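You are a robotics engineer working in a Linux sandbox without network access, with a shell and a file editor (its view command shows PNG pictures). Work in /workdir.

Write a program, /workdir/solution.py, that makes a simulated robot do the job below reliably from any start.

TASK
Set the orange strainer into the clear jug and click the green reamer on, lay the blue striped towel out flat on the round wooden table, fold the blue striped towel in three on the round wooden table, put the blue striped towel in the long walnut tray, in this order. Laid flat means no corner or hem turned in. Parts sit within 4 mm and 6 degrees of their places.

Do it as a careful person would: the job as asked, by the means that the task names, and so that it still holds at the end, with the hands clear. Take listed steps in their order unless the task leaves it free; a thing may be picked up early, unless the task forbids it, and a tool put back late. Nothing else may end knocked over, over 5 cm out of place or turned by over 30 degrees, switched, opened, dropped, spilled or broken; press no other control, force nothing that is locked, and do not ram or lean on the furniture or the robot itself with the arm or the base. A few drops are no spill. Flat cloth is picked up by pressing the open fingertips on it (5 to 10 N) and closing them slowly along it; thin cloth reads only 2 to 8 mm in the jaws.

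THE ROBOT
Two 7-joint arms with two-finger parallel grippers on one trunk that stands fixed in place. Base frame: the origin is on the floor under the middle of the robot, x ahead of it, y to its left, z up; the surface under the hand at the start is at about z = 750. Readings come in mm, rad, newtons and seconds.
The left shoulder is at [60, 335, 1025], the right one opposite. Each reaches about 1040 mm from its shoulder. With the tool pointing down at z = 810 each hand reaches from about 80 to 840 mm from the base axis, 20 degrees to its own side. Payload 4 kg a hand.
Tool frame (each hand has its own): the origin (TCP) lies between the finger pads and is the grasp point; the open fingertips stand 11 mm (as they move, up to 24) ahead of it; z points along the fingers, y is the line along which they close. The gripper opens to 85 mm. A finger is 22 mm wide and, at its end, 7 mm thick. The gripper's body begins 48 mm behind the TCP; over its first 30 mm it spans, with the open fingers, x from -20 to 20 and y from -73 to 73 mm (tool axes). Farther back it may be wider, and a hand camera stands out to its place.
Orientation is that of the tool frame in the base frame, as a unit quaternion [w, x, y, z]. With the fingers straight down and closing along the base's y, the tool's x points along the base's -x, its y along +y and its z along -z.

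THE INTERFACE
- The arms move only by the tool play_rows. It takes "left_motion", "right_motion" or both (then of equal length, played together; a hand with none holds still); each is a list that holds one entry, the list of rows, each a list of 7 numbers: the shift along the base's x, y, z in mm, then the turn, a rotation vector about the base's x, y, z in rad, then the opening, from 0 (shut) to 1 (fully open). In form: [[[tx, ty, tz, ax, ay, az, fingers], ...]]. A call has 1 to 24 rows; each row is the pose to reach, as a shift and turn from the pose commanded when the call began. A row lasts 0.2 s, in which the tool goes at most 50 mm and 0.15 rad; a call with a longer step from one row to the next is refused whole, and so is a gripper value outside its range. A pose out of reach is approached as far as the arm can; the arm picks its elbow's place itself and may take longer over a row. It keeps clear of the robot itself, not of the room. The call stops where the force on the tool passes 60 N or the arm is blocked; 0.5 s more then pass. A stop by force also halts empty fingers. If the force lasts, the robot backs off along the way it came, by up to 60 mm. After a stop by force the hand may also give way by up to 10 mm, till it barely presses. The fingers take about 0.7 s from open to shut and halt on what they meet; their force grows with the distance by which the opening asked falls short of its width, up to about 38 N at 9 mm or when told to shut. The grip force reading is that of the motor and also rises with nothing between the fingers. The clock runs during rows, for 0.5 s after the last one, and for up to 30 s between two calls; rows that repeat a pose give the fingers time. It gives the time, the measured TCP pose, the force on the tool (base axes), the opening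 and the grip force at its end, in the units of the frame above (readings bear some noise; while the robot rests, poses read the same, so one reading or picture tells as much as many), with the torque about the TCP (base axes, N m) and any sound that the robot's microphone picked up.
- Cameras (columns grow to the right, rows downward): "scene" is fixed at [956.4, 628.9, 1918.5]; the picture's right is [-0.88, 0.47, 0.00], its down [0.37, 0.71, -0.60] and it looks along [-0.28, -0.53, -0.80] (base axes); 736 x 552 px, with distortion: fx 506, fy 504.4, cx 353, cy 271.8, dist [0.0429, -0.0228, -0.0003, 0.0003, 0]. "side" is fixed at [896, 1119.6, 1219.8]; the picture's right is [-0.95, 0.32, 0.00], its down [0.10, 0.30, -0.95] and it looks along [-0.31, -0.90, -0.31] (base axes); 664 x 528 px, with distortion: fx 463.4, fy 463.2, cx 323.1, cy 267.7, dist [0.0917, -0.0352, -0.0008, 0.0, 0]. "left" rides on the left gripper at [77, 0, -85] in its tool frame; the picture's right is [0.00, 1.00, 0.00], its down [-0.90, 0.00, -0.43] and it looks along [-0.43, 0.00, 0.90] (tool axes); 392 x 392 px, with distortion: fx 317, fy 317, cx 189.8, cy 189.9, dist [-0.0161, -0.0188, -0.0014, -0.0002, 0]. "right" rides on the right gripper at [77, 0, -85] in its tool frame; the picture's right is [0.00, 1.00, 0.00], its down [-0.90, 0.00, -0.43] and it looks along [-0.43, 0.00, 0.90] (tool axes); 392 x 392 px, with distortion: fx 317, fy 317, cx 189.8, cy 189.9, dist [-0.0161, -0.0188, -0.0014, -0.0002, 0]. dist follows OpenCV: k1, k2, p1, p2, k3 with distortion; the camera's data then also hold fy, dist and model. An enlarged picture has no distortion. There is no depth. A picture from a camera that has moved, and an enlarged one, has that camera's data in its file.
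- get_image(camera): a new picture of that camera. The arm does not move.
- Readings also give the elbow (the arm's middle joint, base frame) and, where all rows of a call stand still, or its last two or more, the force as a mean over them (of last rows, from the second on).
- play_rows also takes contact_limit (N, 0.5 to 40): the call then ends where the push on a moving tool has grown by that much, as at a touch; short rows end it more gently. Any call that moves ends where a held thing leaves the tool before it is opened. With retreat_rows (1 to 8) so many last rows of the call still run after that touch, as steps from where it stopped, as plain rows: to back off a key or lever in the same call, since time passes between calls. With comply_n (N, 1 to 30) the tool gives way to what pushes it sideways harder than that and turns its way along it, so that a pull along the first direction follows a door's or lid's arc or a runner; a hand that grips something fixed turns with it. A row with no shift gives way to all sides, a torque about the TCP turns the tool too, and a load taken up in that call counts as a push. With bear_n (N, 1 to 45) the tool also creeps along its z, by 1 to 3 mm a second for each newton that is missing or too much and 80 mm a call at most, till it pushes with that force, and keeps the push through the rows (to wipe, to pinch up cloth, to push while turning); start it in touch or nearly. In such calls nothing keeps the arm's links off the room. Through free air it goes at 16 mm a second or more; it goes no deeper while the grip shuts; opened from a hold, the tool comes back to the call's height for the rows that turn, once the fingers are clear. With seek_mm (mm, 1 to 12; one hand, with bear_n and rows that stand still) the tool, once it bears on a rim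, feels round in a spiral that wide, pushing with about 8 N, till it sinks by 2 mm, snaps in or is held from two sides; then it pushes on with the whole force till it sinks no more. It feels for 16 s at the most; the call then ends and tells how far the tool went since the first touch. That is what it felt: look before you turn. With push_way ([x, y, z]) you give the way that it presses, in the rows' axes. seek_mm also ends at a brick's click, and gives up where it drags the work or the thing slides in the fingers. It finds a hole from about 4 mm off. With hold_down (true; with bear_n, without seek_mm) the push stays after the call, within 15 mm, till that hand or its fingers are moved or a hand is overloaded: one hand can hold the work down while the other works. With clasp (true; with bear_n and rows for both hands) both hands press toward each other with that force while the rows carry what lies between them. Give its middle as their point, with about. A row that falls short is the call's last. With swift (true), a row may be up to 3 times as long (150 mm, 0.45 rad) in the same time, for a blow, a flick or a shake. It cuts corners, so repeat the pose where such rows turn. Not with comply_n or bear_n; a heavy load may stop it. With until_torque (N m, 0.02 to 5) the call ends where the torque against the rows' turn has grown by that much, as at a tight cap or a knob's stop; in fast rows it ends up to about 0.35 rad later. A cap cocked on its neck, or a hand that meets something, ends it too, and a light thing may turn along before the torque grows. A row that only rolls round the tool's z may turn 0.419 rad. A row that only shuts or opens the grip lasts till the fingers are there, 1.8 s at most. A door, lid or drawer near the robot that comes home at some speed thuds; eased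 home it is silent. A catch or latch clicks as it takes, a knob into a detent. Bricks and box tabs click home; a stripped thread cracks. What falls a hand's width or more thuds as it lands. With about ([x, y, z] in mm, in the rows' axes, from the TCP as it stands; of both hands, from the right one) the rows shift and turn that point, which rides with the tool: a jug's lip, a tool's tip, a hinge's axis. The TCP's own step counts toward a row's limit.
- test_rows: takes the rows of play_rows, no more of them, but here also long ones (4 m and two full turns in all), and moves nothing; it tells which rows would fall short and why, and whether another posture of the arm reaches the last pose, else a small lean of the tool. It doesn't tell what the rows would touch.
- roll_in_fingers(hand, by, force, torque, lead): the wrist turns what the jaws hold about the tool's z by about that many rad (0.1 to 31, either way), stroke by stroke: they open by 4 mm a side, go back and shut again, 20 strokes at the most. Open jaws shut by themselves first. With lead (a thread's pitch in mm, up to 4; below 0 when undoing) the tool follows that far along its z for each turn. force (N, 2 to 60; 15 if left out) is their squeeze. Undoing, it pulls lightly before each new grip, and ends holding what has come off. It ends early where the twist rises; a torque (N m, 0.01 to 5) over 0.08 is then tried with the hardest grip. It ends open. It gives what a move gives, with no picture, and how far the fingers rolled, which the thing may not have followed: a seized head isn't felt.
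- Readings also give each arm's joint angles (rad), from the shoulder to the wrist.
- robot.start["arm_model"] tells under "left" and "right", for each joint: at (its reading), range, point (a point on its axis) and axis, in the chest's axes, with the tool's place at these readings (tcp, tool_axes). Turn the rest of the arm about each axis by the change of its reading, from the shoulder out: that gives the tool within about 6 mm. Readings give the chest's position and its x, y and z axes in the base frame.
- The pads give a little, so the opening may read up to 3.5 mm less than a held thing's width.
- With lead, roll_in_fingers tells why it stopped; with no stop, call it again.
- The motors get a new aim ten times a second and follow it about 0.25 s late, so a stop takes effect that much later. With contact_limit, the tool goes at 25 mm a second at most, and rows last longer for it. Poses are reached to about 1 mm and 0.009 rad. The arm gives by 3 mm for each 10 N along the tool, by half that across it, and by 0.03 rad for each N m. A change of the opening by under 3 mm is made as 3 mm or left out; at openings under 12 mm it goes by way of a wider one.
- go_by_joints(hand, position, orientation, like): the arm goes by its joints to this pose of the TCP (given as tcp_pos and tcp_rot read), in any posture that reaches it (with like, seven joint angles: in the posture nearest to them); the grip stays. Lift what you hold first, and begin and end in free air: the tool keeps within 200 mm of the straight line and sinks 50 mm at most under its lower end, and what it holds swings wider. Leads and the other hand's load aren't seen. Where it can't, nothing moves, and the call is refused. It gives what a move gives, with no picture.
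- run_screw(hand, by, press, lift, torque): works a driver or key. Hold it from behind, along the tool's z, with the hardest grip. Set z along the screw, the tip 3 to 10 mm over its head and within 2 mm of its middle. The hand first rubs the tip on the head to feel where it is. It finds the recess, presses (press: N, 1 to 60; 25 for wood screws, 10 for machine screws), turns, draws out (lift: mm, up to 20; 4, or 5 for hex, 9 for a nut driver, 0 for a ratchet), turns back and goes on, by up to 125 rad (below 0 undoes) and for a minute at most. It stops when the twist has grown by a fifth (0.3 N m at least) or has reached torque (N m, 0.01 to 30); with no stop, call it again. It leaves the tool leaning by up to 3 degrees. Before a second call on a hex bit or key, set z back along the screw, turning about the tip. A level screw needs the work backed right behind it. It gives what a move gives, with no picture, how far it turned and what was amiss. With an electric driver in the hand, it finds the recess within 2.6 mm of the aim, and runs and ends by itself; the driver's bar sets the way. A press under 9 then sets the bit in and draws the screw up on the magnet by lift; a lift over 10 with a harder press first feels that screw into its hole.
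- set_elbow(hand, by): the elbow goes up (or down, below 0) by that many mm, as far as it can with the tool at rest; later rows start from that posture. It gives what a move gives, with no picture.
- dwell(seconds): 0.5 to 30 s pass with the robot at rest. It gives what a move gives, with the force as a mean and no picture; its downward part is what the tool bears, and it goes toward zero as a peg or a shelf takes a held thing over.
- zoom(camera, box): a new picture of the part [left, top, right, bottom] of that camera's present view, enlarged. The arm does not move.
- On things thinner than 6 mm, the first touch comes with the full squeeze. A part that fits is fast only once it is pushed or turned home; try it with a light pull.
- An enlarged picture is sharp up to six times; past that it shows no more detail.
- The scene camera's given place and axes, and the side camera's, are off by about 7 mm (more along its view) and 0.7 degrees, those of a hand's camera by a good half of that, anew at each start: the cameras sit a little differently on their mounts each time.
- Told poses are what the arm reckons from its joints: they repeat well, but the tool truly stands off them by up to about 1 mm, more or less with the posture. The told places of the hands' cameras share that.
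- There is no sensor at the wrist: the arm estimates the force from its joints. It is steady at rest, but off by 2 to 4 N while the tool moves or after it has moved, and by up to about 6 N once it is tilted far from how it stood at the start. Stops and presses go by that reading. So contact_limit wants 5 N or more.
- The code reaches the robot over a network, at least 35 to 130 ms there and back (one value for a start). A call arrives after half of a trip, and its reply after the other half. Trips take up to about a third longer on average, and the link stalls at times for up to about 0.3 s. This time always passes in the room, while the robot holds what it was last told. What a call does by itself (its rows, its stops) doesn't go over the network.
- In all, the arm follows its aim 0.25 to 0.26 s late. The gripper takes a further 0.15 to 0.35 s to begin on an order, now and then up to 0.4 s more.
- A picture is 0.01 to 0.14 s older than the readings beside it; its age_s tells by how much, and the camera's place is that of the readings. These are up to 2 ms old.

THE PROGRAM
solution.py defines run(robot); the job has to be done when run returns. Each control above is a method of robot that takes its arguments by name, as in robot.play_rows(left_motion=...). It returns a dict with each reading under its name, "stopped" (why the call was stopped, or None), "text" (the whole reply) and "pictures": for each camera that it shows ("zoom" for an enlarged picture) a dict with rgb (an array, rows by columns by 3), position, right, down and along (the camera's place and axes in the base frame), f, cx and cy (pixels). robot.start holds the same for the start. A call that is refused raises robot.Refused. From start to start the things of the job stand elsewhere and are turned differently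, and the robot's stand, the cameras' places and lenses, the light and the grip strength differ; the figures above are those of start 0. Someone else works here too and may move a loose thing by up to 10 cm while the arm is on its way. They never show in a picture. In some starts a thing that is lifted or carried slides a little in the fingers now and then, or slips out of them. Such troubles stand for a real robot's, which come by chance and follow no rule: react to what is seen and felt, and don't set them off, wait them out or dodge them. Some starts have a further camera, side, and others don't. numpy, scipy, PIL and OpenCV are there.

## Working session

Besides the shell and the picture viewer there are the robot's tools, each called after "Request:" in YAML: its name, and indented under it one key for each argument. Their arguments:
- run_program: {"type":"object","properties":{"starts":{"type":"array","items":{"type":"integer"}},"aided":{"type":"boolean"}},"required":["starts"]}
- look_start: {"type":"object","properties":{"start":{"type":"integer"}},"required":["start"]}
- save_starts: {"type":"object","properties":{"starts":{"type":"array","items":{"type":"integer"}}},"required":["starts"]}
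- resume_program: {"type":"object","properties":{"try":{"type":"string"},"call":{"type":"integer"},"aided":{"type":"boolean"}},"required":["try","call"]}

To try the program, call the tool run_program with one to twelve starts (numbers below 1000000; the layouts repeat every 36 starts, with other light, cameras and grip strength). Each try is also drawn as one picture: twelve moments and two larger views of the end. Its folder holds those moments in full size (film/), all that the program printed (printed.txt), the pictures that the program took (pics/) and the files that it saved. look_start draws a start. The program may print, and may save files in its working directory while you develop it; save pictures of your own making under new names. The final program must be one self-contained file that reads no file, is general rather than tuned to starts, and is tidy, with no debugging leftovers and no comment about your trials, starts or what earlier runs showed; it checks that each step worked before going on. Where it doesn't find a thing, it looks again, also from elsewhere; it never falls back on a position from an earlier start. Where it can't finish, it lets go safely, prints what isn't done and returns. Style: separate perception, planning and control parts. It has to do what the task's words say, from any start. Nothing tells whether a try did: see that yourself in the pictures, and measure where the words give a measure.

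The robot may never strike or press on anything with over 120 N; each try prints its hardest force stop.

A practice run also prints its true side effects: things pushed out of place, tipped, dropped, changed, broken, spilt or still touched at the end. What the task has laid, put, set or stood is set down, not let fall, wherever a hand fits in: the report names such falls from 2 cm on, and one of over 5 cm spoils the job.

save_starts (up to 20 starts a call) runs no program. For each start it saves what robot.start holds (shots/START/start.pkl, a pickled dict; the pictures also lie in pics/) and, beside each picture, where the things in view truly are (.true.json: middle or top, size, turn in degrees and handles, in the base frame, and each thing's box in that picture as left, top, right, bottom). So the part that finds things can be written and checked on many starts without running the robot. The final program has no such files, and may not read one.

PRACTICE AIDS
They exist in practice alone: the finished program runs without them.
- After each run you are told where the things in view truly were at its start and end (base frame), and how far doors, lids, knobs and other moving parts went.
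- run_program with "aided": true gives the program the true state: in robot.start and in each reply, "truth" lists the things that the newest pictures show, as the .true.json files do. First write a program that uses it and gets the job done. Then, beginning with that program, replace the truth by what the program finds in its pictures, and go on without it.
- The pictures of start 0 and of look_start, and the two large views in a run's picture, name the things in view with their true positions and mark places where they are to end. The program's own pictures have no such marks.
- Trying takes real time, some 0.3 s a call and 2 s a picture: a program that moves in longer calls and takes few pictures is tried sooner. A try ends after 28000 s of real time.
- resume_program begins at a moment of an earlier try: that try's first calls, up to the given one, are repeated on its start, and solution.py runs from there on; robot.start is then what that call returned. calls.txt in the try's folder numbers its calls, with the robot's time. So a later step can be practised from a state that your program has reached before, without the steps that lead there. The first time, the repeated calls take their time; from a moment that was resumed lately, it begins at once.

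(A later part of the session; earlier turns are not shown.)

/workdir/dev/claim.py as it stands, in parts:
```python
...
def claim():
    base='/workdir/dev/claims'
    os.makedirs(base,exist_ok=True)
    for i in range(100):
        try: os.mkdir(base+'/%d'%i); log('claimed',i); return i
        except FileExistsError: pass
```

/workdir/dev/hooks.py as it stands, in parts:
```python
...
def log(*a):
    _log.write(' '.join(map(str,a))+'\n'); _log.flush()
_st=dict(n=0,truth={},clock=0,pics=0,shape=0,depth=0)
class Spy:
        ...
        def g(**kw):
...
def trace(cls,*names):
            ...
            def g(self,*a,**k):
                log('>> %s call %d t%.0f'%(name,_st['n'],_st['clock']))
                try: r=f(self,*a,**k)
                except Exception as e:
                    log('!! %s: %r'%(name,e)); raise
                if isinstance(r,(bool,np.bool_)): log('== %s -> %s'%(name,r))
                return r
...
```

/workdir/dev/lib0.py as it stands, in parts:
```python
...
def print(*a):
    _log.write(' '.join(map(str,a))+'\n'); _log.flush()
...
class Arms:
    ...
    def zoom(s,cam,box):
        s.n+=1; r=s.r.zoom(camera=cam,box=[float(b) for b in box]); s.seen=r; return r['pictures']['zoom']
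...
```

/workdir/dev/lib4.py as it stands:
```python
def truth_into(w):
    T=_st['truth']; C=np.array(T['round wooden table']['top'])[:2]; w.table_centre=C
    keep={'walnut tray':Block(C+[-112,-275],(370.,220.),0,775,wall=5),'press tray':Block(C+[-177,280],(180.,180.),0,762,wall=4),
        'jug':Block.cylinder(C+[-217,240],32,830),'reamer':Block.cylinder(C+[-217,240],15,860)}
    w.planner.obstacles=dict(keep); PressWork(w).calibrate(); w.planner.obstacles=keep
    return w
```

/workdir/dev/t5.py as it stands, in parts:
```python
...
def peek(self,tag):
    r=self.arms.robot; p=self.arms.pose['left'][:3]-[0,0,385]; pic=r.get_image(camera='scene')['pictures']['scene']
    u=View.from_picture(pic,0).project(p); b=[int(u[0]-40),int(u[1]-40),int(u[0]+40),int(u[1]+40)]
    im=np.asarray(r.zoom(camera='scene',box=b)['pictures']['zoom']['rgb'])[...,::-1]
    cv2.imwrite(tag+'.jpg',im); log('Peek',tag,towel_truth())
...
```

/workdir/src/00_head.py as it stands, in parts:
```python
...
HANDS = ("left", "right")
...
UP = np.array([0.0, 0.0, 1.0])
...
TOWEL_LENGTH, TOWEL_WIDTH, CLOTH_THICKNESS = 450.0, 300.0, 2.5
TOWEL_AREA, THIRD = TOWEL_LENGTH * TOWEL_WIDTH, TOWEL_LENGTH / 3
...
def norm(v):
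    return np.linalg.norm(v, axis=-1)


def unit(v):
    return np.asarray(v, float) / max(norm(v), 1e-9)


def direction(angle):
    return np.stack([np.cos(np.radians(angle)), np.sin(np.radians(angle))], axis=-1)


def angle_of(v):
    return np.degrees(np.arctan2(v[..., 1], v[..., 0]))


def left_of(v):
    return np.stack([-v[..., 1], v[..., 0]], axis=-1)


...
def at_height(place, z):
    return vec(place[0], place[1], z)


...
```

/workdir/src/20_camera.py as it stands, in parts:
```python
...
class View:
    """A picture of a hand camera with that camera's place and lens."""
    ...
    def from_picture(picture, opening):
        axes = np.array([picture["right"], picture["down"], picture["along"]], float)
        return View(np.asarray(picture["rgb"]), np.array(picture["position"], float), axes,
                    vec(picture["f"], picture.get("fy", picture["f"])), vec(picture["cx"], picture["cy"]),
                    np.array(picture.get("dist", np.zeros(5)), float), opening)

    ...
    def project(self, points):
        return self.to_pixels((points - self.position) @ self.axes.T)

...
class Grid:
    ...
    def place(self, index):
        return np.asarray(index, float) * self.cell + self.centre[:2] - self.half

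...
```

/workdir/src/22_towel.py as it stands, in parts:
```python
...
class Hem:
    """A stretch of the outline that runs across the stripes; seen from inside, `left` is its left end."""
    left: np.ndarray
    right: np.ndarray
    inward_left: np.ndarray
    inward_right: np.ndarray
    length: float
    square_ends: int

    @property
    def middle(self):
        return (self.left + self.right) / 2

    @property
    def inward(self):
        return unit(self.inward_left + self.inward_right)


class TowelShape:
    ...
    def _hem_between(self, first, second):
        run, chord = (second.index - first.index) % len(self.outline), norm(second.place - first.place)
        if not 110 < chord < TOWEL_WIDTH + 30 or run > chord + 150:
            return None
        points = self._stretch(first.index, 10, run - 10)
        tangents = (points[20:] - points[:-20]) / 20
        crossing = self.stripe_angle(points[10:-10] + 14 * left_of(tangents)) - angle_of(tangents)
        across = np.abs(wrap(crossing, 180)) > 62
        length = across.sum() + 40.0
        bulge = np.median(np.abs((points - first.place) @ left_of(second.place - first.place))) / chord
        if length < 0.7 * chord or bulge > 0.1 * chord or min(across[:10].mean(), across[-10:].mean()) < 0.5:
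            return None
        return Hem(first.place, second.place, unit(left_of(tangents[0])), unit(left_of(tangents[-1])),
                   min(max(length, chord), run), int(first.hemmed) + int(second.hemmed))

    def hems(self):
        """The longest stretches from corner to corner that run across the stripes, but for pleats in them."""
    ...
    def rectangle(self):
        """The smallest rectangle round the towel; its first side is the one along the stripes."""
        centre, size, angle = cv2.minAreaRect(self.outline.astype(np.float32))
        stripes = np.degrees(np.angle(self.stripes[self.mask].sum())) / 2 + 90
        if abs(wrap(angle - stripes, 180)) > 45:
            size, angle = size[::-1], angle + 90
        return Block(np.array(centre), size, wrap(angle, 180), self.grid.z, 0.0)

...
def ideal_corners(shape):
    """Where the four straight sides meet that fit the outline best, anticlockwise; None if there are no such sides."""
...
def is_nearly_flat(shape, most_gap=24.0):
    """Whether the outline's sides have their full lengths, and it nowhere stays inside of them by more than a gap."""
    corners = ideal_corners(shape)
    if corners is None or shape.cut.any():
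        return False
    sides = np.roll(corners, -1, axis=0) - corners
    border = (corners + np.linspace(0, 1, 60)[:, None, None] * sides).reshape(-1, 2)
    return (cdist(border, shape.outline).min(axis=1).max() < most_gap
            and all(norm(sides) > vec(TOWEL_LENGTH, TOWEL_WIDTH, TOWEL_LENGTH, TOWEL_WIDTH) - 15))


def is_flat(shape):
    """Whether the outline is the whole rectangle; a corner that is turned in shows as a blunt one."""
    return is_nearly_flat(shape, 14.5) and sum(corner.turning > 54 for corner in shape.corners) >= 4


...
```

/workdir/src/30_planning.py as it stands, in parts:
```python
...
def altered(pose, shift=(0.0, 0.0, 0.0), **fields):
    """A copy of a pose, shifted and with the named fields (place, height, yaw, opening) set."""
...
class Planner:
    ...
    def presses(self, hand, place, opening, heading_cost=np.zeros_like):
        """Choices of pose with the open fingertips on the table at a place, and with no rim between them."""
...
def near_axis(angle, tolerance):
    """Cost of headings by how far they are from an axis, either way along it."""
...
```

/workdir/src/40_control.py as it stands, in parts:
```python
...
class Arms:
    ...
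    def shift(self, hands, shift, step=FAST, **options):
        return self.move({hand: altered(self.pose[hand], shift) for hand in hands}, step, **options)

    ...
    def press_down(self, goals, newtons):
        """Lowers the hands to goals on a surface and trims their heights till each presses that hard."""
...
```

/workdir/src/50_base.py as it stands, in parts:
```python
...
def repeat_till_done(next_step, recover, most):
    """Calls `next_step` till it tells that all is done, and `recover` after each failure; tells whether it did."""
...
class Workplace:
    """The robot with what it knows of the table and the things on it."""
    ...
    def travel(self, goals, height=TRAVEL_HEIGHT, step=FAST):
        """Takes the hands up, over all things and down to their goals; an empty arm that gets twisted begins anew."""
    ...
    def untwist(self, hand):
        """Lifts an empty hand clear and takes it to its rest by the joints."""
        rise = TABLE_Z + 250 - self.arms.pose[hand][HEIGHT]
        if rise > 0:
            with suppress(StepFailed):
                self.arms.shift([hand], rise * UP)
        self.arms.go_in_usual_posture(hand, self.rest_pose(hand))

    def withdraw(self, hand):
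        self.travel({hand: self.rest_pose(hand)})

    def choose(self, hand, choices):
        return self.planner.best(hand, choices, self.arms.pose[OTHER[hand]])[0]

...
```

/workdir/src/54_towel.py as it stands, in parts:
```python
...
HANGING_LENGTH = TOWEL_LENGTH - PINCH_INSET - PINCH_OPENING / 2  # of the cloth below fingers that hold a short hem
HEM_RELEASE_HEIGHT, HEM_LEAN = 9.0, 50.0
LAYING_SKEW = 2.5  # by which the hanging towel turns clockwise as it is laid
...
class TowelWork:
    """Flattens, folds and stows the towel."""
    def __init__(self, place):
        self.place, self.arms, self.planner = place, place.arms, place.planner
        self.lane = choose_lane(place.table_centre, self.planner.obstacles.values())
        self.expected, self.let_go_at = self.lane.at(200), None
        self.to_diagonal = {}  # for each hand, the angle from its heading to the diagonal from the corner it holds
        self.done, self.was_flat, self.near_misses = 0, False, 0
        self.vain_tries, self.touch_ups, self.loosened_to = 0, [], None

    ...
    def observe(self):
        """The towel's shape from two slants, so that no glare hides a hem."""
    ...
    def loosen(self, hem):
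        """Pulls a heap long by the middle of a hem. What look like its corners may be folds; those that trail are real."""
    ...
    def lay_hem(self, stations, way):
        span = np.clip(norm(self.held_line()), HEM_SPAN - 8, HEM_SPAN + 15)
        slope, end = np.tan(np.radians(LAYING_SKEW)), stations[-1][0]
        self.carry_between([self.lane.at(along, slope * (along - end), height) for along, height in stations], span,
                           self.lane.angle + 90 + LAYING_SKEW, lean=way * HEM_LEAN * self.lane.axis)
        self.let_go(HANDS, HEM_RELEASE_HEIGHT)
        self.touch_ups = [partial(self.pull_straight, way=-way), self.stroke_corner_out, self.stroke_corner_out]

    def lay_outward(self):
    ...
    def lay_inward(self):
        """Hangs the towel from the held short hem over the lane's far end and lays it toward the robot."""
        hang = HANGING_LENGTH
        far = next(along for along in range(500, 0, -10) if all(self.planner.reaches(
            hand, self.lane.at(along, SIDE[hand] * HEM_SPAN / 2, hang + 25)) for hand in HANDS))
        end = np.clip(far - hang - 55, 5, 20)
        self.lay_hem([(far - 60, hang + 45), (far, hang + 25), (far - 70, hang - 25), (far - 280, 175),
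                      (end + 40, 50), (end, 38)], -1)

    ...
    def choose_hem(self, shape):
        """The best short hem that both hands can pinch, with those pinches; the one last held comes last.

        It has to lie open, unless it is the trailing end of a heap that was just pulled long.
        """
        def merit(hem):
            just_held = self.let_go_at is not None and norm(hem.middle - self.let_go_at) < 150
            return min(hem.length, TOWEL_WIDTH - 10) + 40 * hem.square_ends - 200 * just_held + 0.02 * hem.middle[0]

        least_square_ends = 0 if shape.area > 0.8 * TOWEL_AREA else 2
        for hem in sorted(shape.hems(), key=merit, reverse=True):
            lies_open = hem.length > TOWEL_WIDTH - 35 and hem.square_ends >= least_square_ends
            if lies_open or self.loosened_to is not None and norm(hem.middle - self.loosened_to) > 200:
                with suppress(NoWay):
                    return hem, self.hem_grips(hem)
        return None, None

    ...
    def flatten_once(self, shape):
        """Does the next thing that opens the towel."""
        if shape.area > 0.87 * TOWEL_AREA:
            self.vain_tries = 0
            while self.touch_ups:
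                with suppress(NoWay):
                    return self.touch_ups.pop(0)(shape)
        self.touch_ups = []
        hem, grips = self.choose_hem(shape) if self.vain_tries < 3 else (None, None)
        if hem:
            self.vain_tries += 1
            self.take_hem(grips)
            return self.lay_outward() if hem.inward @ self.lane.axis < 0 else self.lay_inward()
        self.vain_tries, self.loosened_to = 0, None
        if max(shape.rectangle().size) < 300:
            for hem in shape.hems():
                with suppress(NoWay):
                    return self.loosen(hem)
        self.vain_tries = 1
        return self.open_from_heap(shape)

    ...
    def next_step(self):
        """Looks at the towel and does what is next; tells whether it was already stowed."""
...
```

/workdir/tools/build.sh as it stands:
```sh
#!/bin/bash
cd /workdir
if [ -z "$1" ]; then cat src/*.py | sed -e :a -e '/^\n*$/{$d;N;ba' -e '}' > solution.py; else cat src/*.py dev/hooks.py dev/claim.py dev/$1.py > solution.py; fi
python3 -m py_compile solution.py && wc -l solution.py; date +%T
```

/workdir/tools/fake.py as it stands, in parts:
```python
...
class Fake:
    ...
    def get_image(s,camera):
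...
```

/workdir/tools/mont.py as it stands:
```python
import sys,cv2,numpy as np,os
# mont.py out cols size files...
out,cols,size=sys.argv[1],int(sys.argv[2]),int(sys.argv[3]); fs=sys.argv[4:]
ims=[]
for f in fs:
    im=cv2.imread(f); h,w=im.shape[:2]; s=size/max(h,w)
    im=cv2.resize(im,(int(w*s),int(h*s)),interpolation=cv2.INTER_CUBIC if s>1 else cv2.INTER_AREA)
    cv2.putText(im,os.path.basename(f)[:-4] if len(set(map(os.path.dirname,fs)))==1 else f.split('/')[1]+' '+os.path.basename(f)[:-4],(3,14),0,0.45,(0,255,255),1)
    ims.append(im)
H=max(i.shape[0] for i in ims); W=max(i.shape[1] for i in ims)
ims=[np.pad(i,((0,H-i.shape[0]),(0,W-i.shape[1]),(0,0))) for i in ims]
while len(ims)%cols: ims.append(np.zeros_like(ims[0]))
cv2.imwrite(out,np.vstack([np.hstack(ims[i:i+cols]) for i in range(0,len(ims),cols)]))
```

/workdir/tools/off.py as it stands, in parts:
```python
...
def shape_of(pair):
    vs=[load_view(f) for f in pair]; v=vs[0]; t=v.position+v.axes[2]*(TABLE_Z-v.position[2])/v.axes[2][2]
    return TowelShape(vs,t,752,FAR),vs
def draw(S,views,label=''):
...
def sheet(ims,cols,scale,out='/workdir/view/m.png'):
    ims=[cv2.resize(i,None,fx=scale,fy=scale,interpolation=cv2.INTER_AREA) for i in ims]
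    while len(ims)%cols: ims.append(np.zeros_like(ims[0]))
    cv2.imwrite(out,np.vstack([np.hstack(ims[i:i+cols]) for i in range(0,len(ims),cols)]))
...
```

```bash
cd /workdir && cat > /tmp/h1.py <<'EOF'
import sys; sys.path.insert(0,'/workdir/tools')
from off import *
ims=[]
for d in sorted(glob.glob('/workdir/runs/0[56][0289]_*')):
    if not os.path.exists(d+'/log.txt'): continue
    L=open(d+'/log.txt').read()
    if 'loosen' not in L: continue
    fs=[f for f in sorted(glob.glob(d+'/pics/*_right.png')) if not f.endswith('000_right.png')]
    pair=fs[5:7]
    if len(pair)<2: continue
    try: S,vs=shape_of(pair)
    except Exception as e: print(d,e); continue
    out=[]
    for h in S.hems():
        out.append('L%.0f ch%.0f sq%d in%.0f mid%s'%(h.length,norm(h.left-h.right),h.square_ends,angle_of(h.inward),(h.middle-S.centre).round()))
    print(d[-12:],'A%.2f'%(S.area/TOWEL_AREA),out)
    if len(S.hems())!=1 or len(ims)<2: ims.append(draw(S,vs,d[-11:])[170:520,70:430])
sheet(ims[:20],5,0.8)
EOF
python3 /tmp/h1.py
```

```text
s/052_start0 A0.23 ['L138 ch138 sq1 in-176 mid[94. 26.]']
s/052_start1 A0.23 ['L135 ch136 sq1 in-174 mid[93. 26.]', 'L110 ch110 sq0 in12 mid[-119.  -11.]']
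/052_start12 A0.22 ['L137 ch138 sq0 in-174 mid[91. 26.]']
/052_start24 A0.23 ['L138 ch139 sq1 in-175 mid[94. 25.]']
/052_start29 A0.22 ['L135 ch133 sq0 in-173 mid[91. 27.]']
s/052_start3 A0.22 ['L135 ch136 sq1 in-174 mid[90. 26.]', 'L122 ch122 sq0 in-12 mid[-110.  -10.]']
s/052_start4 A0.23 ['L137 ch136 sq1 in-174 mid[95. 26.]', 'L110 ch110 sq0 in16 mid[-117.  -10.]']
s/052_start7 A0.21 ['L138 ch139 sq1 in-176 mid[91. 23.]']
s/058_start0 A0.23 ['L137 ch138 sq1 in-176 mid[94. 27.]']
s/058_start1 A0.23 ['L136 ch138 sq1 in-174 mid[93. 26.]']
/058_start12 A0.22 ['L137 ch138 sq1 in-175 mid[91. 26.]']
/058_start13 A0.20 ['L140 ch138 sq1 in-176 mid[88. 24.]', 'L118 ch118 sq0 in-4 mid[-115.  -10.]']
/058_start16 A0.23 ['L137 ch137 sq1 in-174 mid[94. 28.]', 'L111 ch111 sq0 in12 mid[-119.  -10.]']
/058_start24 A0.22 ['L137 ch139 sq1 in-175 mid[93. 25.]']
/058_start29 A0.22 ['L136 ch134 sq1 in-174 mid[92. 26.]']
s/058_start3 A0.22 ['L135 ch136 sq1 in-175 mid[91. 26.]', 'L114 ch114 sq0 in15 mid[-121.  -11.]']
/058_start35 A0.23 ['L136 ch135 sq1 in-174 mid[95. 27.]', 'L113 ch113 sq0 in11 mid[-117.   -9.]']
s/058_start4 A0.23 ['L137 ch137 sq1 in-174 mid[93. 26.]', 'L112 ch112 sq0 in18 mid[-121.  -11.]']
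s/058_start5 A0.21 ['L136 ch135 sq0 in-174 mid[91. 26.]', 'L110 ch110 sq0 in15 mid[-119.  -11.]']
s/058_start7 A0.21 ['L139 ch139 sq1 in-177 mid[92. 23.]', 'L112 ch112 sq0 in17 mid[-125.  -12.]']
s/059_start0 A0.23 ['L138 ch139 sq1 in-174 mid[94. 26.]']
s/059_start1 A0.23 ['L137 ch137 sq1 in-176 mid[93. 25.]', 'L110 ch110 sq0 in12 mid[-119.  -11.]']
/059_start12 A0.22 ['L137 ch137 sq1 in-172 mid[91. 26.]']
/059_start13 A0.20 ['L139 ch138 sq1 in-177 mid[89. 25.]', 'L113 ch113 sq0 in18 mid[-125.  -13.]']
/059_start16 A0.24 ['L138 ch137 sq1 in-175 mid[94. 28.]', 'L112 ch112 sq0 in12 mid[-119.  -10.]']
/059_start24 A0.22 ['L137 ch139 sq1 in-177 mid[93. 25.]']
/059_start29 A0.22 ['L135 ch133 sq1 in-174 mid[92. 26.]']
s/059_start3 A0.22 ['L136 ch136 sq1 in-175 mid[90. 26.]', 'L119 ch119 sq0 in-14 mid[-110.   -9.]']
/059_start35 A0.23 ['L136 ch135 sq0 in-174 mid[95. 27.]', 'L112 ch112 sq0 in10 mid[-117.  -10.]']
s/059_start4 A0.23 ['L137 ch138 sq1 in-174 mid[92. 25.]']
s/059_start5 A0.21 ['L137 ch134 sq1 in-174 mid[89. 26.]']
s/059_start7 A0.21 ['L139 ch137 sq1 in-177 mid[92. 24.]', 'L113 ch113 sq0 in18 mid[-123.  -13.]']
s/060_start0 A0.23 ['L138 ch137 sq1 in-175 mid[94. 28.]']
/060_start12 A0.22 ['L137 ch137 sq1 in-174 mid[91. 26.]', 'L110 ch110 sq0 in15 mid[-121.  -10.]']
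/060_start13 A0.20 ['L139 ch138 sq1 in-176 mid[89. 25.]', 'L110 ch110 sq0 in19 mid[-126.  -12.]']
/060_start16 A0.23 ['L136 ch136 sq0 in-173 mid[94. 28.]', 'L111 ch111 sq0 in12 mid[-119.  -10.]']
s/060_start2 A0.21 ['L139 ch137 sq1 in-176 mid[89. 25.]']
/060_start24 A0.23 ['L137 ch139 sq1 in-176 mid[94. 24.]', 'L112 ch112 sq0 in11 mid[-118.   -9.]']
s/060_start3 A0.21 ['L136 ch136 sq0 in-173 mid[89. 25.]', 'L112 ch112 sq0 in13 mid[-123.  -12.]']
/060_start35 A0.23 ['L136 ch134 sq1 in-174 mid[95. 28.]']
s/060_start4 A0.23 ['L136 ch136 sq1 in-175 mid[94. 26.]']
s/060_start5 A0.22 ['L137 ch136 sq1 in-176 mid[91. 26.]']
s/060_start6 A0.23 ['L137 ch138 sq0 in-174 mid[92. 25.]', 'L110 ch110 sq0 in11 mid[-117.  -10.]']
s/060_start7 A0.21 ['L139 ch140 sq1 in-176 mid[90. 23.]']
```

```bash
cd /workdir && grep -n "## shape 1\|loosen" runs/060_start24/log.txt | cut -c1-330; python3 tools/mont.py view/m.png 3 500 runs/060_start24/shape01.jpg runs/060_start24/shape02.jpg runs/060_start0/shape01.jpg
```

```text
18:## shape 1 A0.228 238x195 q223x144/57/72 h[198, 138] cut 0 [([531, -234], 1, 0), ([650, -262], -1, 0), ([705, -265], 1, 0), ([762, -211], -1, 0), ([741, -74], 1, 1), ([674, -74], 1, 0)] T[[526, -125, 756], [535, -233, 753], [664, -195, 780], [733, -105, 751]] top817 open0.24
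19:>> loosen call 17 t47
```

View /workdir/view/m.png

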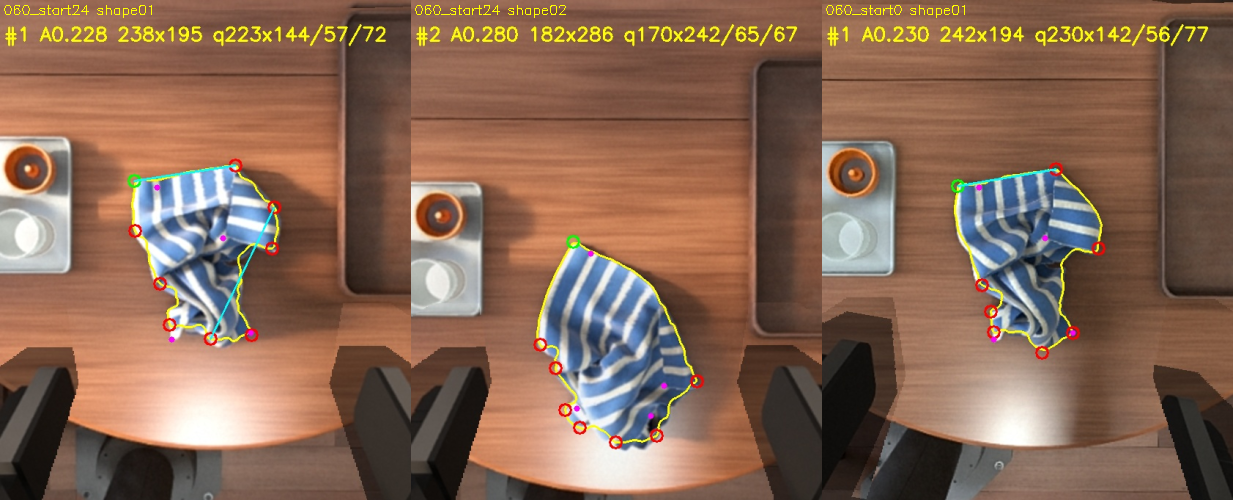

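```bash
cd /workdir && cat > /tmp/p1.py <<'EOF'
import glob,re,os,collections
rows=[]
for d in sorted(glob.glob('/workdir/runs/0[456]*_*')):
    if int(os.path.basename(d)[:3])<48 or not os.path.exists(d+'/log.txt'): continue
    L=open(d+'/log.txt').read().split('\n')
    ctx=''
    for i,l in enumerate(L):
        if l.startswith('>> ') and l.split()[1] in('loosen','take_hem','fold','stow','find_other_end','draw_out'): ctx=l.split()[1]
        if l.startswith('>> pinch'):
            # find the first row with grip shut followed by lift
            j=i+1; ws=None; k=0
            while j<len(L) and not L[j].startswith(('>>','!!','##')):
                m=re.findall(r'\| ([lr]) \[.*?\] F\[.*?\] w([\d.]+) g(\d+)',L[j])
                if m and all(float(x[1])<11.5 or int(x[2])>25 for x in m) and all(int(x[2])>15 for x in m):
                    k+=1
                    if k==2: ws=m
                j+=1
            out='ok'
            while j<len(L) and not L[j].startswith(('>> let_go','##')):
                if L[j].startswith('!!'): out=L[j][:70]; break
                j+=1
            if ws: rows.append((ctx,os.path.basename(d),[(x[0],float(x[1])) for x in ws],out))
by=collections.defaultdict(list)
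for c,d,w,o in rows:
    for h,x in w: by[c,h].append(x)
    if o!='ok' and 'fell short' not in o or min(x for h,x in w)<2.2: print(c,d,w,o)
for k,v in by.items(): print(k,len(v),sorted(v)[:12],sorted(v)[len(v)//2],max(v))
EOF
python3 /tmp/p1.py
```

```text
find_other_end 048_start0 [('r', 1.6)] ok
 048_start1 [('r', 2.1)] ok
find_other_end 048_start1 [('r', 1.3)] ok
find_other_end 048_start24 [('l', 0.0), ('r', 2.4)] !! pinch: StepFailed('a pinch missed the cloth')
find_other_end 048_start24 [('l', 0.0), ('r', 2.4)] !! pinch: StepFailed('a pinch missed the cloth')
find_other_end 048_start24 [('l', 0.8)] !! lay_outward: Slipped('what was held has slipped')
find_other_end 048_start29 [('l', 0.0), ('r', 2.4)] !! pinch: StepFailed('a pinch missed the cloth')
find_other_end 048_start4 [('r', 1.7)] ok
 048_start7 [('r', 1.7)] ok
find_other_end 048_start7 [('r', 1.7)] ok
find_other_end 048_start7 [('l', 0.0), ('r', 2.0)] !! pinch: StepFailed('a pinch missed the cloth')
find_other_end 048_start7 [('l', 0.0), ('r', 1.7)] !! pinch: StepFailed('a pinch missed the cloth')
find_other_end 049_start13 [('r', 1.6)] ok
find_other_end 049_start4 [('r', 1.7)] ok
draw_out 049_start5 [('l', 2.0)] ok
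 049_start6 [('r', 1.2)] !! draw_out: Slipped('what was held has slipped')
take_hem 052_start1 [('l', 2.3), ('r', 2.1)] ok
take_hem 052_start24 [('l', 2.0), ('r', 8.8)] ok
take_hem 052_start3 [('l', 2.0), ('r', 2.4)] ok
take_hem 057_start200 [('l', 2.4), ('r', 9.1)] !! take_hem: StepFailed('what the hands hold is not one whole hem')
take_hem 057_start287 [('l', 3.2), ('r', 1.9)] ok
loosen 057_start311 [('r', 2.0)] ok
take_hem 057_start311 [('l', 3.5), ('r', 2.0)] ok
take_hem 058_start29 [('l', 2.0), ('r', 2.8)] ok
fold 058_start5 [('l', 2.3), ('r', 2.0)] ok
take_hem 060_start0 [('l', 1.9), ('r', 2.4)] ok
take_hem 060_start4 [('l', 2.0), ('r', 2.9)] ok
('find_other_end', 'r') 18 [1.3, 1.6, 1.6, 1.7, 1.7, 1.7, 1.7, 2.0, 2.3, 2.3, 2.4, 2.4] 2.3 5.5
('', 'r') 11 [1.2, 1.7, 2.1, 2.3, 2.4, 3.2, 4.1, 4.5, 4.8, 4.8, 7.2] 3.2 7.2
('draw_out', 'l') 9 [2.0, 2.3, 2.3, 2.3, 2.4, 2.4, 2.4, 2.4, 4.1] 2.4 4.1
('stow', 'r') 21 [3.8, 3.9, 4.0, 4.3, 4.4, 4.4, 4.8, 4.8, 4.8, 4.9, 5.1, 5.2] 5.1 10.4
('find_other_end', 'l') 7 [0.0, 0.0, 0.0, 0.0, 0.0, 0.8, 2.3] 0.0 2.3
('loosen', 'r') 23 [2.0, 2.3, 2.3, 2.3, 2.3, 2.3, 2.3, 2.3, 2.3, 2.3, 2.3, 2.4] 2.4 8.4
('take_hem', 'l') 17 [1.9, 2.0, 2.0, 2.0, 2.0, 2.3, 2.3, 2.4, 2.4, 2.4, 2.8, 2.9] 2.4 8.7
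('take_hem', 'r') 18 [1.9, 2.0, 2.1, 2.3, 2.4, 2.4, 2.4, 2.4, 2.8, 2.8, 2.9, 2.9] 2.8 9.3
('draw_out', 'r') 28 [2.3, 2.3, 2.5, 2.5, 2.5, 2.5, 2.5, 2.5, 2.5, 2.5, 2.5, 2.7] 2.9 8.4
('fold', 'l') 3 [2.3, 2.3, 2.4] 2.3 2.4
('fold', 'r') 3 [2.0, 2.3, 2.4] 2.3 2.4
```

```bash
cd /workdir && for d in 060_start12 057_start311; do echo == $d; awk '/>> take_hem/{c++} c==1' runs/$d/log.txt | head -16 | cut -c1-260; done; echo; awk '/>> take_hem/{c++} c==1' runs/060_start13/log.txt | head -18 | cut -c1-260; grep -l "slipped\|pinch missed" runs/05[2-9]*/log.txt runs/060*/log.txt
```

```text
== 060_start12
>> take_hem call 31 t76
>> pinch call 31 t76
     32   81.6 n14 | l [526.8 -38.2 971.8] F[-0.4  0.6 -0.2] w60.5 g0 s16 J30,44 | r [ 510.9 -396.7 1027.1] F[ 1.4  0.  -1.2] w59.1 g0 s3 J-4,21
     33   85.1 n14 | l [ 548.3 -287.4  804.3] F[-1.2  0.2 -0.4] w46.5 g0 s35 J35,75 | r [ 539.6 -415.9  803.5] F[ 1.5 -0.1 -0.2] w45.8 g0 s5 J-12,43
     34   87.5 n9 | l [ 548.2 -287.8  775.7] F[-0.5  0.1  3.4] w46.5 g0 s35 J35,77 | r [ 540.4 -415.7  773.6] F[0.6 0.7 6.3] w46.5 g1 s5 J-12,46
     35   88.2 n1 | l [ 548.3 -287.8  775.6] F[-1.1  0.9  5.3] w46.5 g1 s35 J35,77
     36   90.9 n1 | l [ 549.  -289.1  778.1] F[-2.   1.2  8. ] w10.8 g0 s36 J34,77 | r [ 543.2 -416.1  776.3] F[ 2.6 -0.3  8.8] w11.9 g2 s5 J-12,46
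     37   91.7 n1 | l [ 548.9 -288.9  778.2] F[-2.2  0.   4.9] w11.2 g0 s36 J34,77 | r [ 541.4 -416.2  776.5] F[ 3.2 -0.5  3.8] w11.5 g1 s5 J-12,46
     38   97.2 n1 | l [ 548.6 -289.   778. ] F[-0.8  0.5  5.6] w2.8 g6 s35 J34,76 | r [ 540.5 -415.9  776.5] F[ 1.2 -0.3  3.5] w0.0 g20 s5 J-13,46
     39   98.3 n3 | l [ 547.6 -287.7  798.2] F[-0.1 -0.9  0.4] w2.8 g6 s35 J34,75 | r [ 539.3 -415.9  798.5] F[1.8 0.9 0.1] w0.0 g20 s5 J-12,44 stopped in row 3 (right hand): the held thing left the tool; the commanded pose is now the measured one
      J [ 34.  75. -34.  34.   9.  59.  58.] [-12.  44.   8.  93. -22.  50. -51.] [ 398.   105.8 1138.1] [ 342.8 -396.  1329. ]
!! pinch: Slipped('what was held has slipped')
!! take_hem: Slipped('what was held has slipped')
FAILED what was held has slipped
== 057_start311
>> take_hem call 85 t170
>> pinch call 85 t170
     86  176.5 n13 | l [486.8  31.3 975.2] F[-0.3  0.6 -0.1] w62.3 g0 s13 | r [ 512.3 -297.8 1031.2] F[-0.6  0.   0.5] w60.0 g0 s-13
     87  180.2 n12 | l [ 544.1 -198.3  802.2] F[ 0.3  1.9 -1.1] w46.4 g0 s26 | r [ 546.8 -323.5  804.2] F[0.6 0.4 0.3] w45.5 g0 s-21
     88  182.6 n9 | l [ 544.6 -198.7  772.5] F[-0.9  0.9  4. ] w46.4 g0 s26 | r [ 548.1 -324.   774.8] F[-0.5  0.6  6.6] w46.4 g1 s-21
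     89  184.4 n1 | l [ 545.8 -199.   775.7] F[1.9 0.3 6.1] w12.5 g1 s26 | r [ 550.5 -323.8  777.2] F[ 1.3  0.8 10.2] w13.6 g2 s-21
     90  185.1 n1 | l [ 545.6 -198.7  775.7] F[ 1.6 -0.4  3.9] w12.5 g0 s26 | r [ 547.9 -324.4  777.4] F[1.1 1.2 4.1] w13.3 g0 s-21
     91  190.7 n1 | l [ 545.3 -199.2  775.6] F[1.3 1.  3.7] w4.1 g2 s26 | r [ 548.3 -324.6  777.3] F[ 0.6 -0.2  4. ] w0.0 g20 s-21
     92  193.1 n3 | l [ 544.1 -198.1  797. ] F[-1.2 -0.3 -2. ] w2.0 g25 s26 | r [ 547.2 -323.6  799.7] F[-1.4 -0.5  0.5] w0.0 g20 s-20
!! pinch: StepFailed('a pinch missed the cloth')
!! take_hem: StepFailed('a pinch missed the cloth')
FAILED a pinch missed the cloth
>> put_down_what_is_held call 92 t193
     93  194.7 n1 | r [ 547.2 -323.6  799.7] F[-1.2 -0.5  0.5] w62.3 g0 s-20
     94  198.8 n13 | r [ 497.4 -351.   968.4] F[-1.3  0.5  1. ] w69.3 g0 s-15
     95  201.9 n13 | r [ 388.5 -425.5 1028.7] F[-0.1 -0.4 -0.3] w83.5 g0 s-7

>> take_hem call 31 t79
>> pinch call 31 t79
     32   85.3 n14 | l [553.5  57.6 971.3] F[-0.4  0.9 -0.9] w60.5 g0 s14 J19,39 | r [ 567.7 -247.3 1026.7] F[-0.3 -1.6  1.7] w58.9 g0 s7 J17,29
     33   88.9 n14 | l [ 591.7 -134.2  803.7] F[-2.5  1.9 -1.3] w45.1 g0 s44 J6,70 | r [ 600.2 -262.1  801.8] F[ 0.2 -0.3  1.5] w44.8 g0 s12 J17,47
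     34   91.5 n9 | l [ 591.9 -135.3  774.5] F[-2.5  2.   2.9] w45.6 g1 s45 J6,72 | r [ 601.2 -261.6  773.8] F[-1.4 -0.5 10. ] w45.6 g1 s12 J17,50
     35   92.3 n1 | l [ 592.6 -135.4  774.4] F[-2.7  2.   4.9] w45.9 g2 s44 J6,72
     36   94.8 n1 | l [ 594.8 -135.1  776.8] F[0.6 2.  8.4] w10.8 g1 s44 J6,72 | r [ 601.9 -261.5  776.2] F[-0.7 -0.9 11.5] w11.9 g6 s12 J17,50
     37   95.6 n1 | l [ 593.9 -135.1  777. ] F[0.4 1.  5.2] w10.8 g1 s44 J6,72 | r [ 601.9 -261.5  776.3] F[-0.3 -0.4  6.9] w11.9 g5 s12 J17,50
     38  101.2 n1 | l [ 593.5 -135.3  777. ] F[0.1 0.9 4.6] w3.5 g10 s45 J6,72 | r [ 601.6 -261.6  776.3] F[ 0.5 -0.3  6.7] w8.1 g18 s12 J17,49
     39  102.4 n3 | l [ 591.1 -134.6  796.9] F[-1.4  2.1 -2.6] w3.2 g10 s44 J6,70 | r [ 599.7 -262.2  798. ] F[ 1.2 -0.3 -0.1] w3.5 g6 s12 J17,47
     40  103.5 n2 | l [ 591.4 -133.9  836.4] F[-3.   0.9 -3.2] w3.2 g10 s43 J6,67 | r [ 600.  -262.   837.8] F[ 1.3 -1.3  0.8] w3.5 g6 s12 J18,44
>> spread call 40 t104
     41  107.0 n14 | l [584.9 -73.5 836.9] F[-3.1 -0.4 -2.2] w3.2 g10 s44 J-2,65 | r [ 606.5 -322.   837.3] F[-0.3 -0.4  0.9] w3.5 g6 s12 J11,44 stopped in row 14 (right hand): CONTACT
>> lay_inward call 41 t107
Far 500
     42  109.5 elbow left 58 -> s15 
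     43  113.8 n16 | l [ 765.1  -81.4 1241.2] F[-1.1 -5.8  1.7] w3.2 g10 s-8 J34,41 | r [ 777.3 -332.3 1246.6] F[0.6 4.9 2.3] w3.5 g6 s16 J8,33
Peek h0 T[[782, -77, 1213], [788, -338, 1219], [814, -366, 830], [791, -95, 825]] top1240 open0.10
runs/057_start311/log.txt
runs/059_start29/log.txt
runs/060_start12/log.txt
```

```bash
cd /workdir && python3 tools/mont.py view/m.png 4 480 runs/060_start12/shape02.jpg runs/057_start311/shape02.jpg runs/060_start13/shape02.jpg runs/057_start200/shape02.jpg; grep -h "## shape 2 " runs/060_start12/log.txt runs/057_start311/log.txt runs/060_start13/log.txt runs/057_start200/log.txt | cut -c1-330
```

```text
## shape 2 A0.536 445x209 q409x199/65/72 h[173, 155] cut 0 [([517, -429], 1, 0), ([908, -529], -1, 1), ([961, -368], 1, 0), ([527, -274], -1, 1)] T[[527, -274, 751], [520, -427, 753], [906, -528, 751], [895, -405, 751]] top804 open0.56
## shape 2 A0.541 448x208 q410x204/60/71 h[172, 155] cut 0 [([523, -332], 1, 1), ([624, -340], 1, 0), ([912, -430], -1, 1), ([964, -259], 1, 0), ([523, -177], -1, 1)] 
## shape 2 A0.550 453x214 q397x176/55/72 h[176, 160] cut 0 [([582, -285], 1, 1), ([964, -376], -1, 1), ([1015, -213], 1, 0), ([567, -129], -1, 1)] T[[568, -129, 751], [579, -283, 754], [960, -374, 751], [940, -250, 751]] top802 open0.56
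## shape 2 A0.558 452x213 q408x206/61/69 h[177, 153] cut 0 [([525, -276], 1, 1), ([916, -373], -1, 1), ([967, -203], 1, 0), ([520, -125], -1, 1)] 
```

View /workdir/view/m.png

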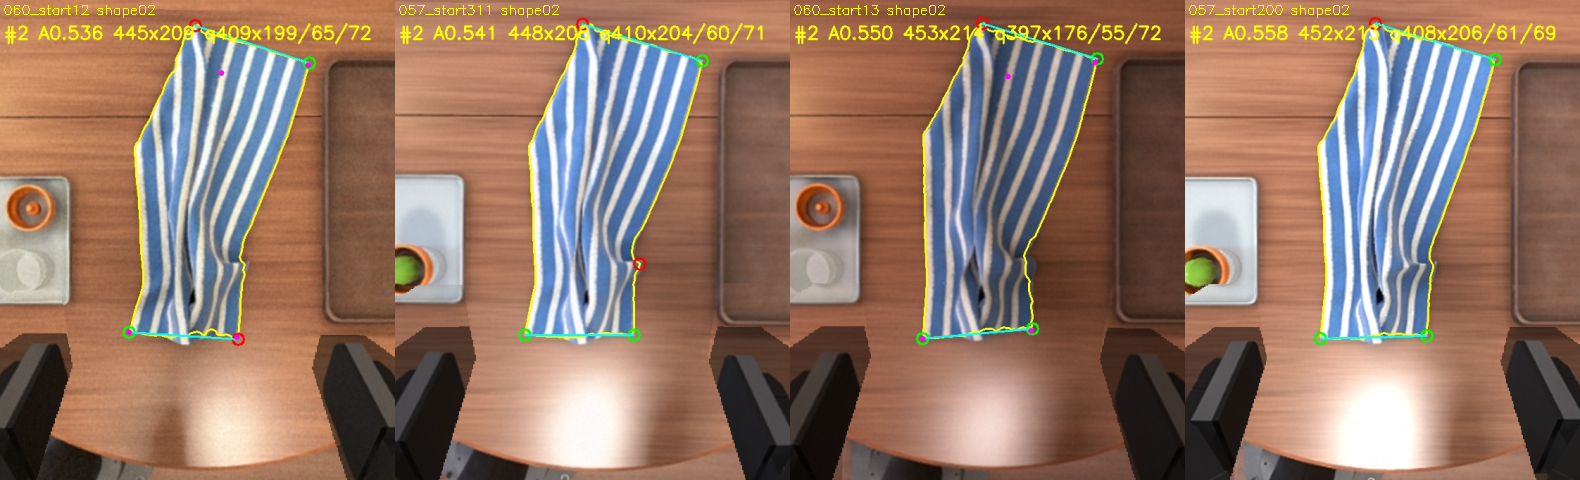

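```bash
cd /workdir && python3 - <<'EOF'
import re
p='src/22_towel.py'; s=open(p).read()
s=s.replace("""    length: float
    square_ends: int
""","""    length: float
    square_ends: int
    waviness: float
""")
s=s.replace("""        bulge = np.median(np.abs((points - first.place) @ left_of(second.place - first.place))) / chord
        if length < 0.7 * chord or bulge > 0.1 * chord or""","""        offsets = np.abs((points - first.place) @ left_of(second.place - first.place)) / chord
        if length < 0.7 * chord or np.median(offsets) > 0.1 * chord or""")
s=s.replace("int(first.hemmed) + int(second.hemmed))","int(first.hemmed) + int(second.hemmed), float(offsets.max()))")
s=s.replace('''def is_flat(shape):''','''def bluntest_corner(shape):
    """Of a nearly flat towel, the corner most short of its place: that place, its own, and the way inward."""
    corners = ideal_corners(shape)
    gaps = cdist(corners, shape.outline)
    worst = np.argmax(gaps.min(axis=1))
    inward = unit(unit(corners[worst - 1] - corners[worst]) + unit(corners[worst - 3] - corners[worst]))
    return corners[worst], shape.outline[np.argmin(gaps[worst])], inward


def is_flat(shape):''')
open(p,'w').write(s)

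p='src/54_towel.py'; s=open(p).read()
s=s.replace("""        corners = ideal_corners(shape)
        gaps = cdist(corners, shape.outline)
        worst = np.argmax(gaps.min(axis=1))
        ideal, actual = corners[worst], shape.outline[np.argmin(gaps[worst])]
        inward = unit(unit(corners[worst - 1] - ideal) + unit(corners[worst - 3] - ideal))
""","""        ideal, actual, inward = bluntest_corner(shape)
""")
s=s.replace("""            for hem in shape.hems():
                with suppress(NoWay):
                    return self.loosen(hem)""","""            for hem in sorted(shape.hems(), key=lambda hem: hem.waviness - 3 * hem.square_ends):
                with suppress(NoWay):
                    return self.loosen(hem)""")
s=s.replace("""        self.touch_ups = [partial(self.pull_straight, way=-way), self.stroke_corner_out, self.stroke_corner_out]
""","""        self.touch_ups = [partial(self.pull_straight, way=-way), self.stroke_corner_out]
        self.ways_laid.append(way)
""")
s=s.replace("self.vain_tries, self.touch_ups, self.loosened_to = 0, [], None","self.vain_tries, self.touch_ups, self.ways_laid, self.loosened_to = 0, [], [], None")
s=s.replace('''        """The best short hem that both hands can pinch, with those pinches; the one last held comes last.

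        It has to lie open, unless it is the trailing end of a heap that was just pulled long.
        """
        def merit(hem):
            just_held = self.let_go_at is not None and norm(hem.middle - self.let_go_at) < 150
            return min(hem.length, TOWEL_WIDTH - 10) + 40 * hem.square_ends - 200 * just_held + 0.02 * hem.middle[0]

''','''        """The best short hem that both hands can pinch, with those pinches.

        It has to lie open, unless it is the trailing end of a heap that was just pulled long. A corner that is
        turned in had better hang free; else the hem that was held last comes last.
        """
        def merit(hem):
            is_shunned = shunned is not None and norm(hem.middle - shunned) < 200
            return min(hem.length, TOWEL_WIDTH - 10) + 40 * hem.square_ends - 200 * is_shunned + 0.02 * hem.middle[0]

        shunned = self.let_go_at
        if is_nearly_flat(shape, 35.0) and abs(sum(self.ways_laid[-2:])) < 2:
            shunned = bluntest_corner(shape)[0]
''')
s=s.replace("range(500, 0, -10)","range(FARTHEST_HANG, 0, -10)")
s=s.replace("HEM_RELEASE_HEIGHT, HEM_LEAN = 9.0, 50.0","HEM_RELEASE_HEIGHT, HEM_LEAN, FARTHEST_HANG = 9.0, 50.0, 560")
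open(p,'w').write(s)
EOF
cat > dev/t6.py <<'EOF'
def side(self,tag,p):
    r=self.arms.robot; pic=r.get_image(camera='scene')['pictures']['scene']
    u=View.from_picture(pic,0).project(p); b=[int(u[0]-70),int(u[1]-70),int(u[0]+70),int(u[1]+70)]
    cv2.imwrite(tag+'.jpg',np.asarray(r.zoom(camera='scene',box=b)['pictures']['zoom']['rgb'])[...,::-1])
def pat(self,shape,inset,opening,force,slide,turn):
    o=shape.rectangle(); tray=self.planner.obstacles['walnut tray']; axis=direction(tray.angle)
    far=(shape.outline-tray.centre)@axis; mid=np.mean((shape.outline[far>far.max()-40]-tray.centre)@left_of(axis))
    spot=tray.centre+(far.max()-inset)*axis+mid*left_of(axis)
    g=self.place.choose('right',self.planner.presses('right',spot,opening,near_axis(tray.angle+turn,10)))
    self.place.travel({'right':altered(g,(0,0,50))})
    self.arms.press_down({'right':altered(g,(0,0,5))},force)
    if slide: self.arms.shift(['right'],axis*slide,6)
    self.arms.shift(['right'],40*UP,20)
trace(TowelWork,'stow')
VARIANTS=[('f560',560,(25,50,5,0,0)),('f500',500,(25,50,5,10,0)),('f560',560,(25,50,5,10,0))]
def run(robot):
    global VARIANT,FARTHEST_HANG
    robot=Spy(robot); v=claim(); VARIANT=VARIANTS[v%len(VARIANTS)]; log('Variant',VARIANT[0]+'s%d'%VARIANT[2][3]); FARTHEST_HANG=VARIANT[1]
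    w=Workplace(robot)
    for h in HANDS: w.untwist(h)
    truth_into(w)
    tw=TowelWork(w); log('lane',tw.lane.origin-w.table_centre,tw.lane.angle)
    def step():
        if _st['clock']>330 or tw.done==2:
            S=tw.observe()
            if tw.done==2:
                c=at_height(w.planner.obstacles['walnut tray'].centre,760); w.withdraw('right'); side(tw,'before',c); log('Pat'); pat(tw,S,*VARIANT[2]); tw.observe(); w.withdraw('right'); side(tw,'after',c)
            log('STOP'); return True
        return tw.next_step()
    repeat_till_done(step,tw.put_down_what_is_held,14); log('DONE',tw.done,_st['clock'])
EOF
cat dev/lib4.py >> dev/t6.py; cat dev/claim.py; rm -rf dev/claims; tools/build.sh t6; sed -i 's/out.append(.L%.0f ch%.0f sq%d in%.0f mid%s.%(h.length,/out.append("w%.1f L%.0f ch%.0f sq%d in%.0f mid%s"%(h.waviness,h.length,/' /tmp/h1.py; sed -i "s/0\[56\]\[0289\]_/060_/" /tmp/h1.py; python3 /tmp/h1.py
```

```text
import os
def claim():
    base='/workdir/dev/claims'
    os.makedirs(base,exist_ok=True)
    for i in range(100):
        try: os.mkdir(base+'/%d'%i); log('claimed',i); return i
        except FileExistsError: pass
2025 solution.py
00:29:45
s/060_start0 A0.23 ['w2.0 L138 ch137 sq1 in-175 mid[94. 28.]']
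/060_start12 A0.22 ['w1.9 L137 ch137 sq1 in-174 mid[91. 26.]', 'w12.8 L110 ch110 sq0 in15 mid[-121.  -10.]']
/060_start13 A0.20 ['w2.3 L139 ch138 sq1 in-176 mid[89. 25.]', 'w11.0 L110 ch110 sq0 in19 mid[-126.  -12.]']
/060_start16 A0.23 ['w1.7 L136 ch136 sq0 in-173 mid[94. 28.]', 'w13.9 L111 ch111 sq0 in12 mid[-119.  -10.]']
s/060_start2 A0.21 ['w2.0 L139 ch137 sq1 in-176 mid[89. 25.]']
/060_start24 A0.23 ['w2.8 L137 ch139 sq1 in-176 mid[94. 24.]', 'w12.3 L112 ch112 sq0 in11 mid[-118.   -9.]']
s/060_start3 A0.21 ['w2.2 L136 ch136 sq0 in-173 mid[89. 25.]', 'w10.0 L112 ch112 sq0 in13 mid[-123.  -12.]']
/060_start35 A0.23 ['w1.5 L136 ch134 sq1 in-174 mid[95. 28.]']
s/060_start4 A0.23 ['w2.9 L136 ch136 sq1 in-175 mid[94. 26.]']
s/060_start5 A0.22 ['w2.5 L137 ch136 sq1 in-176 mid[91. 26.]']
s/060_start6 A0.23 ['w3.2 L137 ch138 sq0 in-174 mid[92. 25.]', 'w14.6 L110 ch110 sq0 in11 mid[-117.  -10.]']
s/060_start7 A0.21 ['w2.1 L139 ch140 sq1 in-176 mid[90. 23.]']
```

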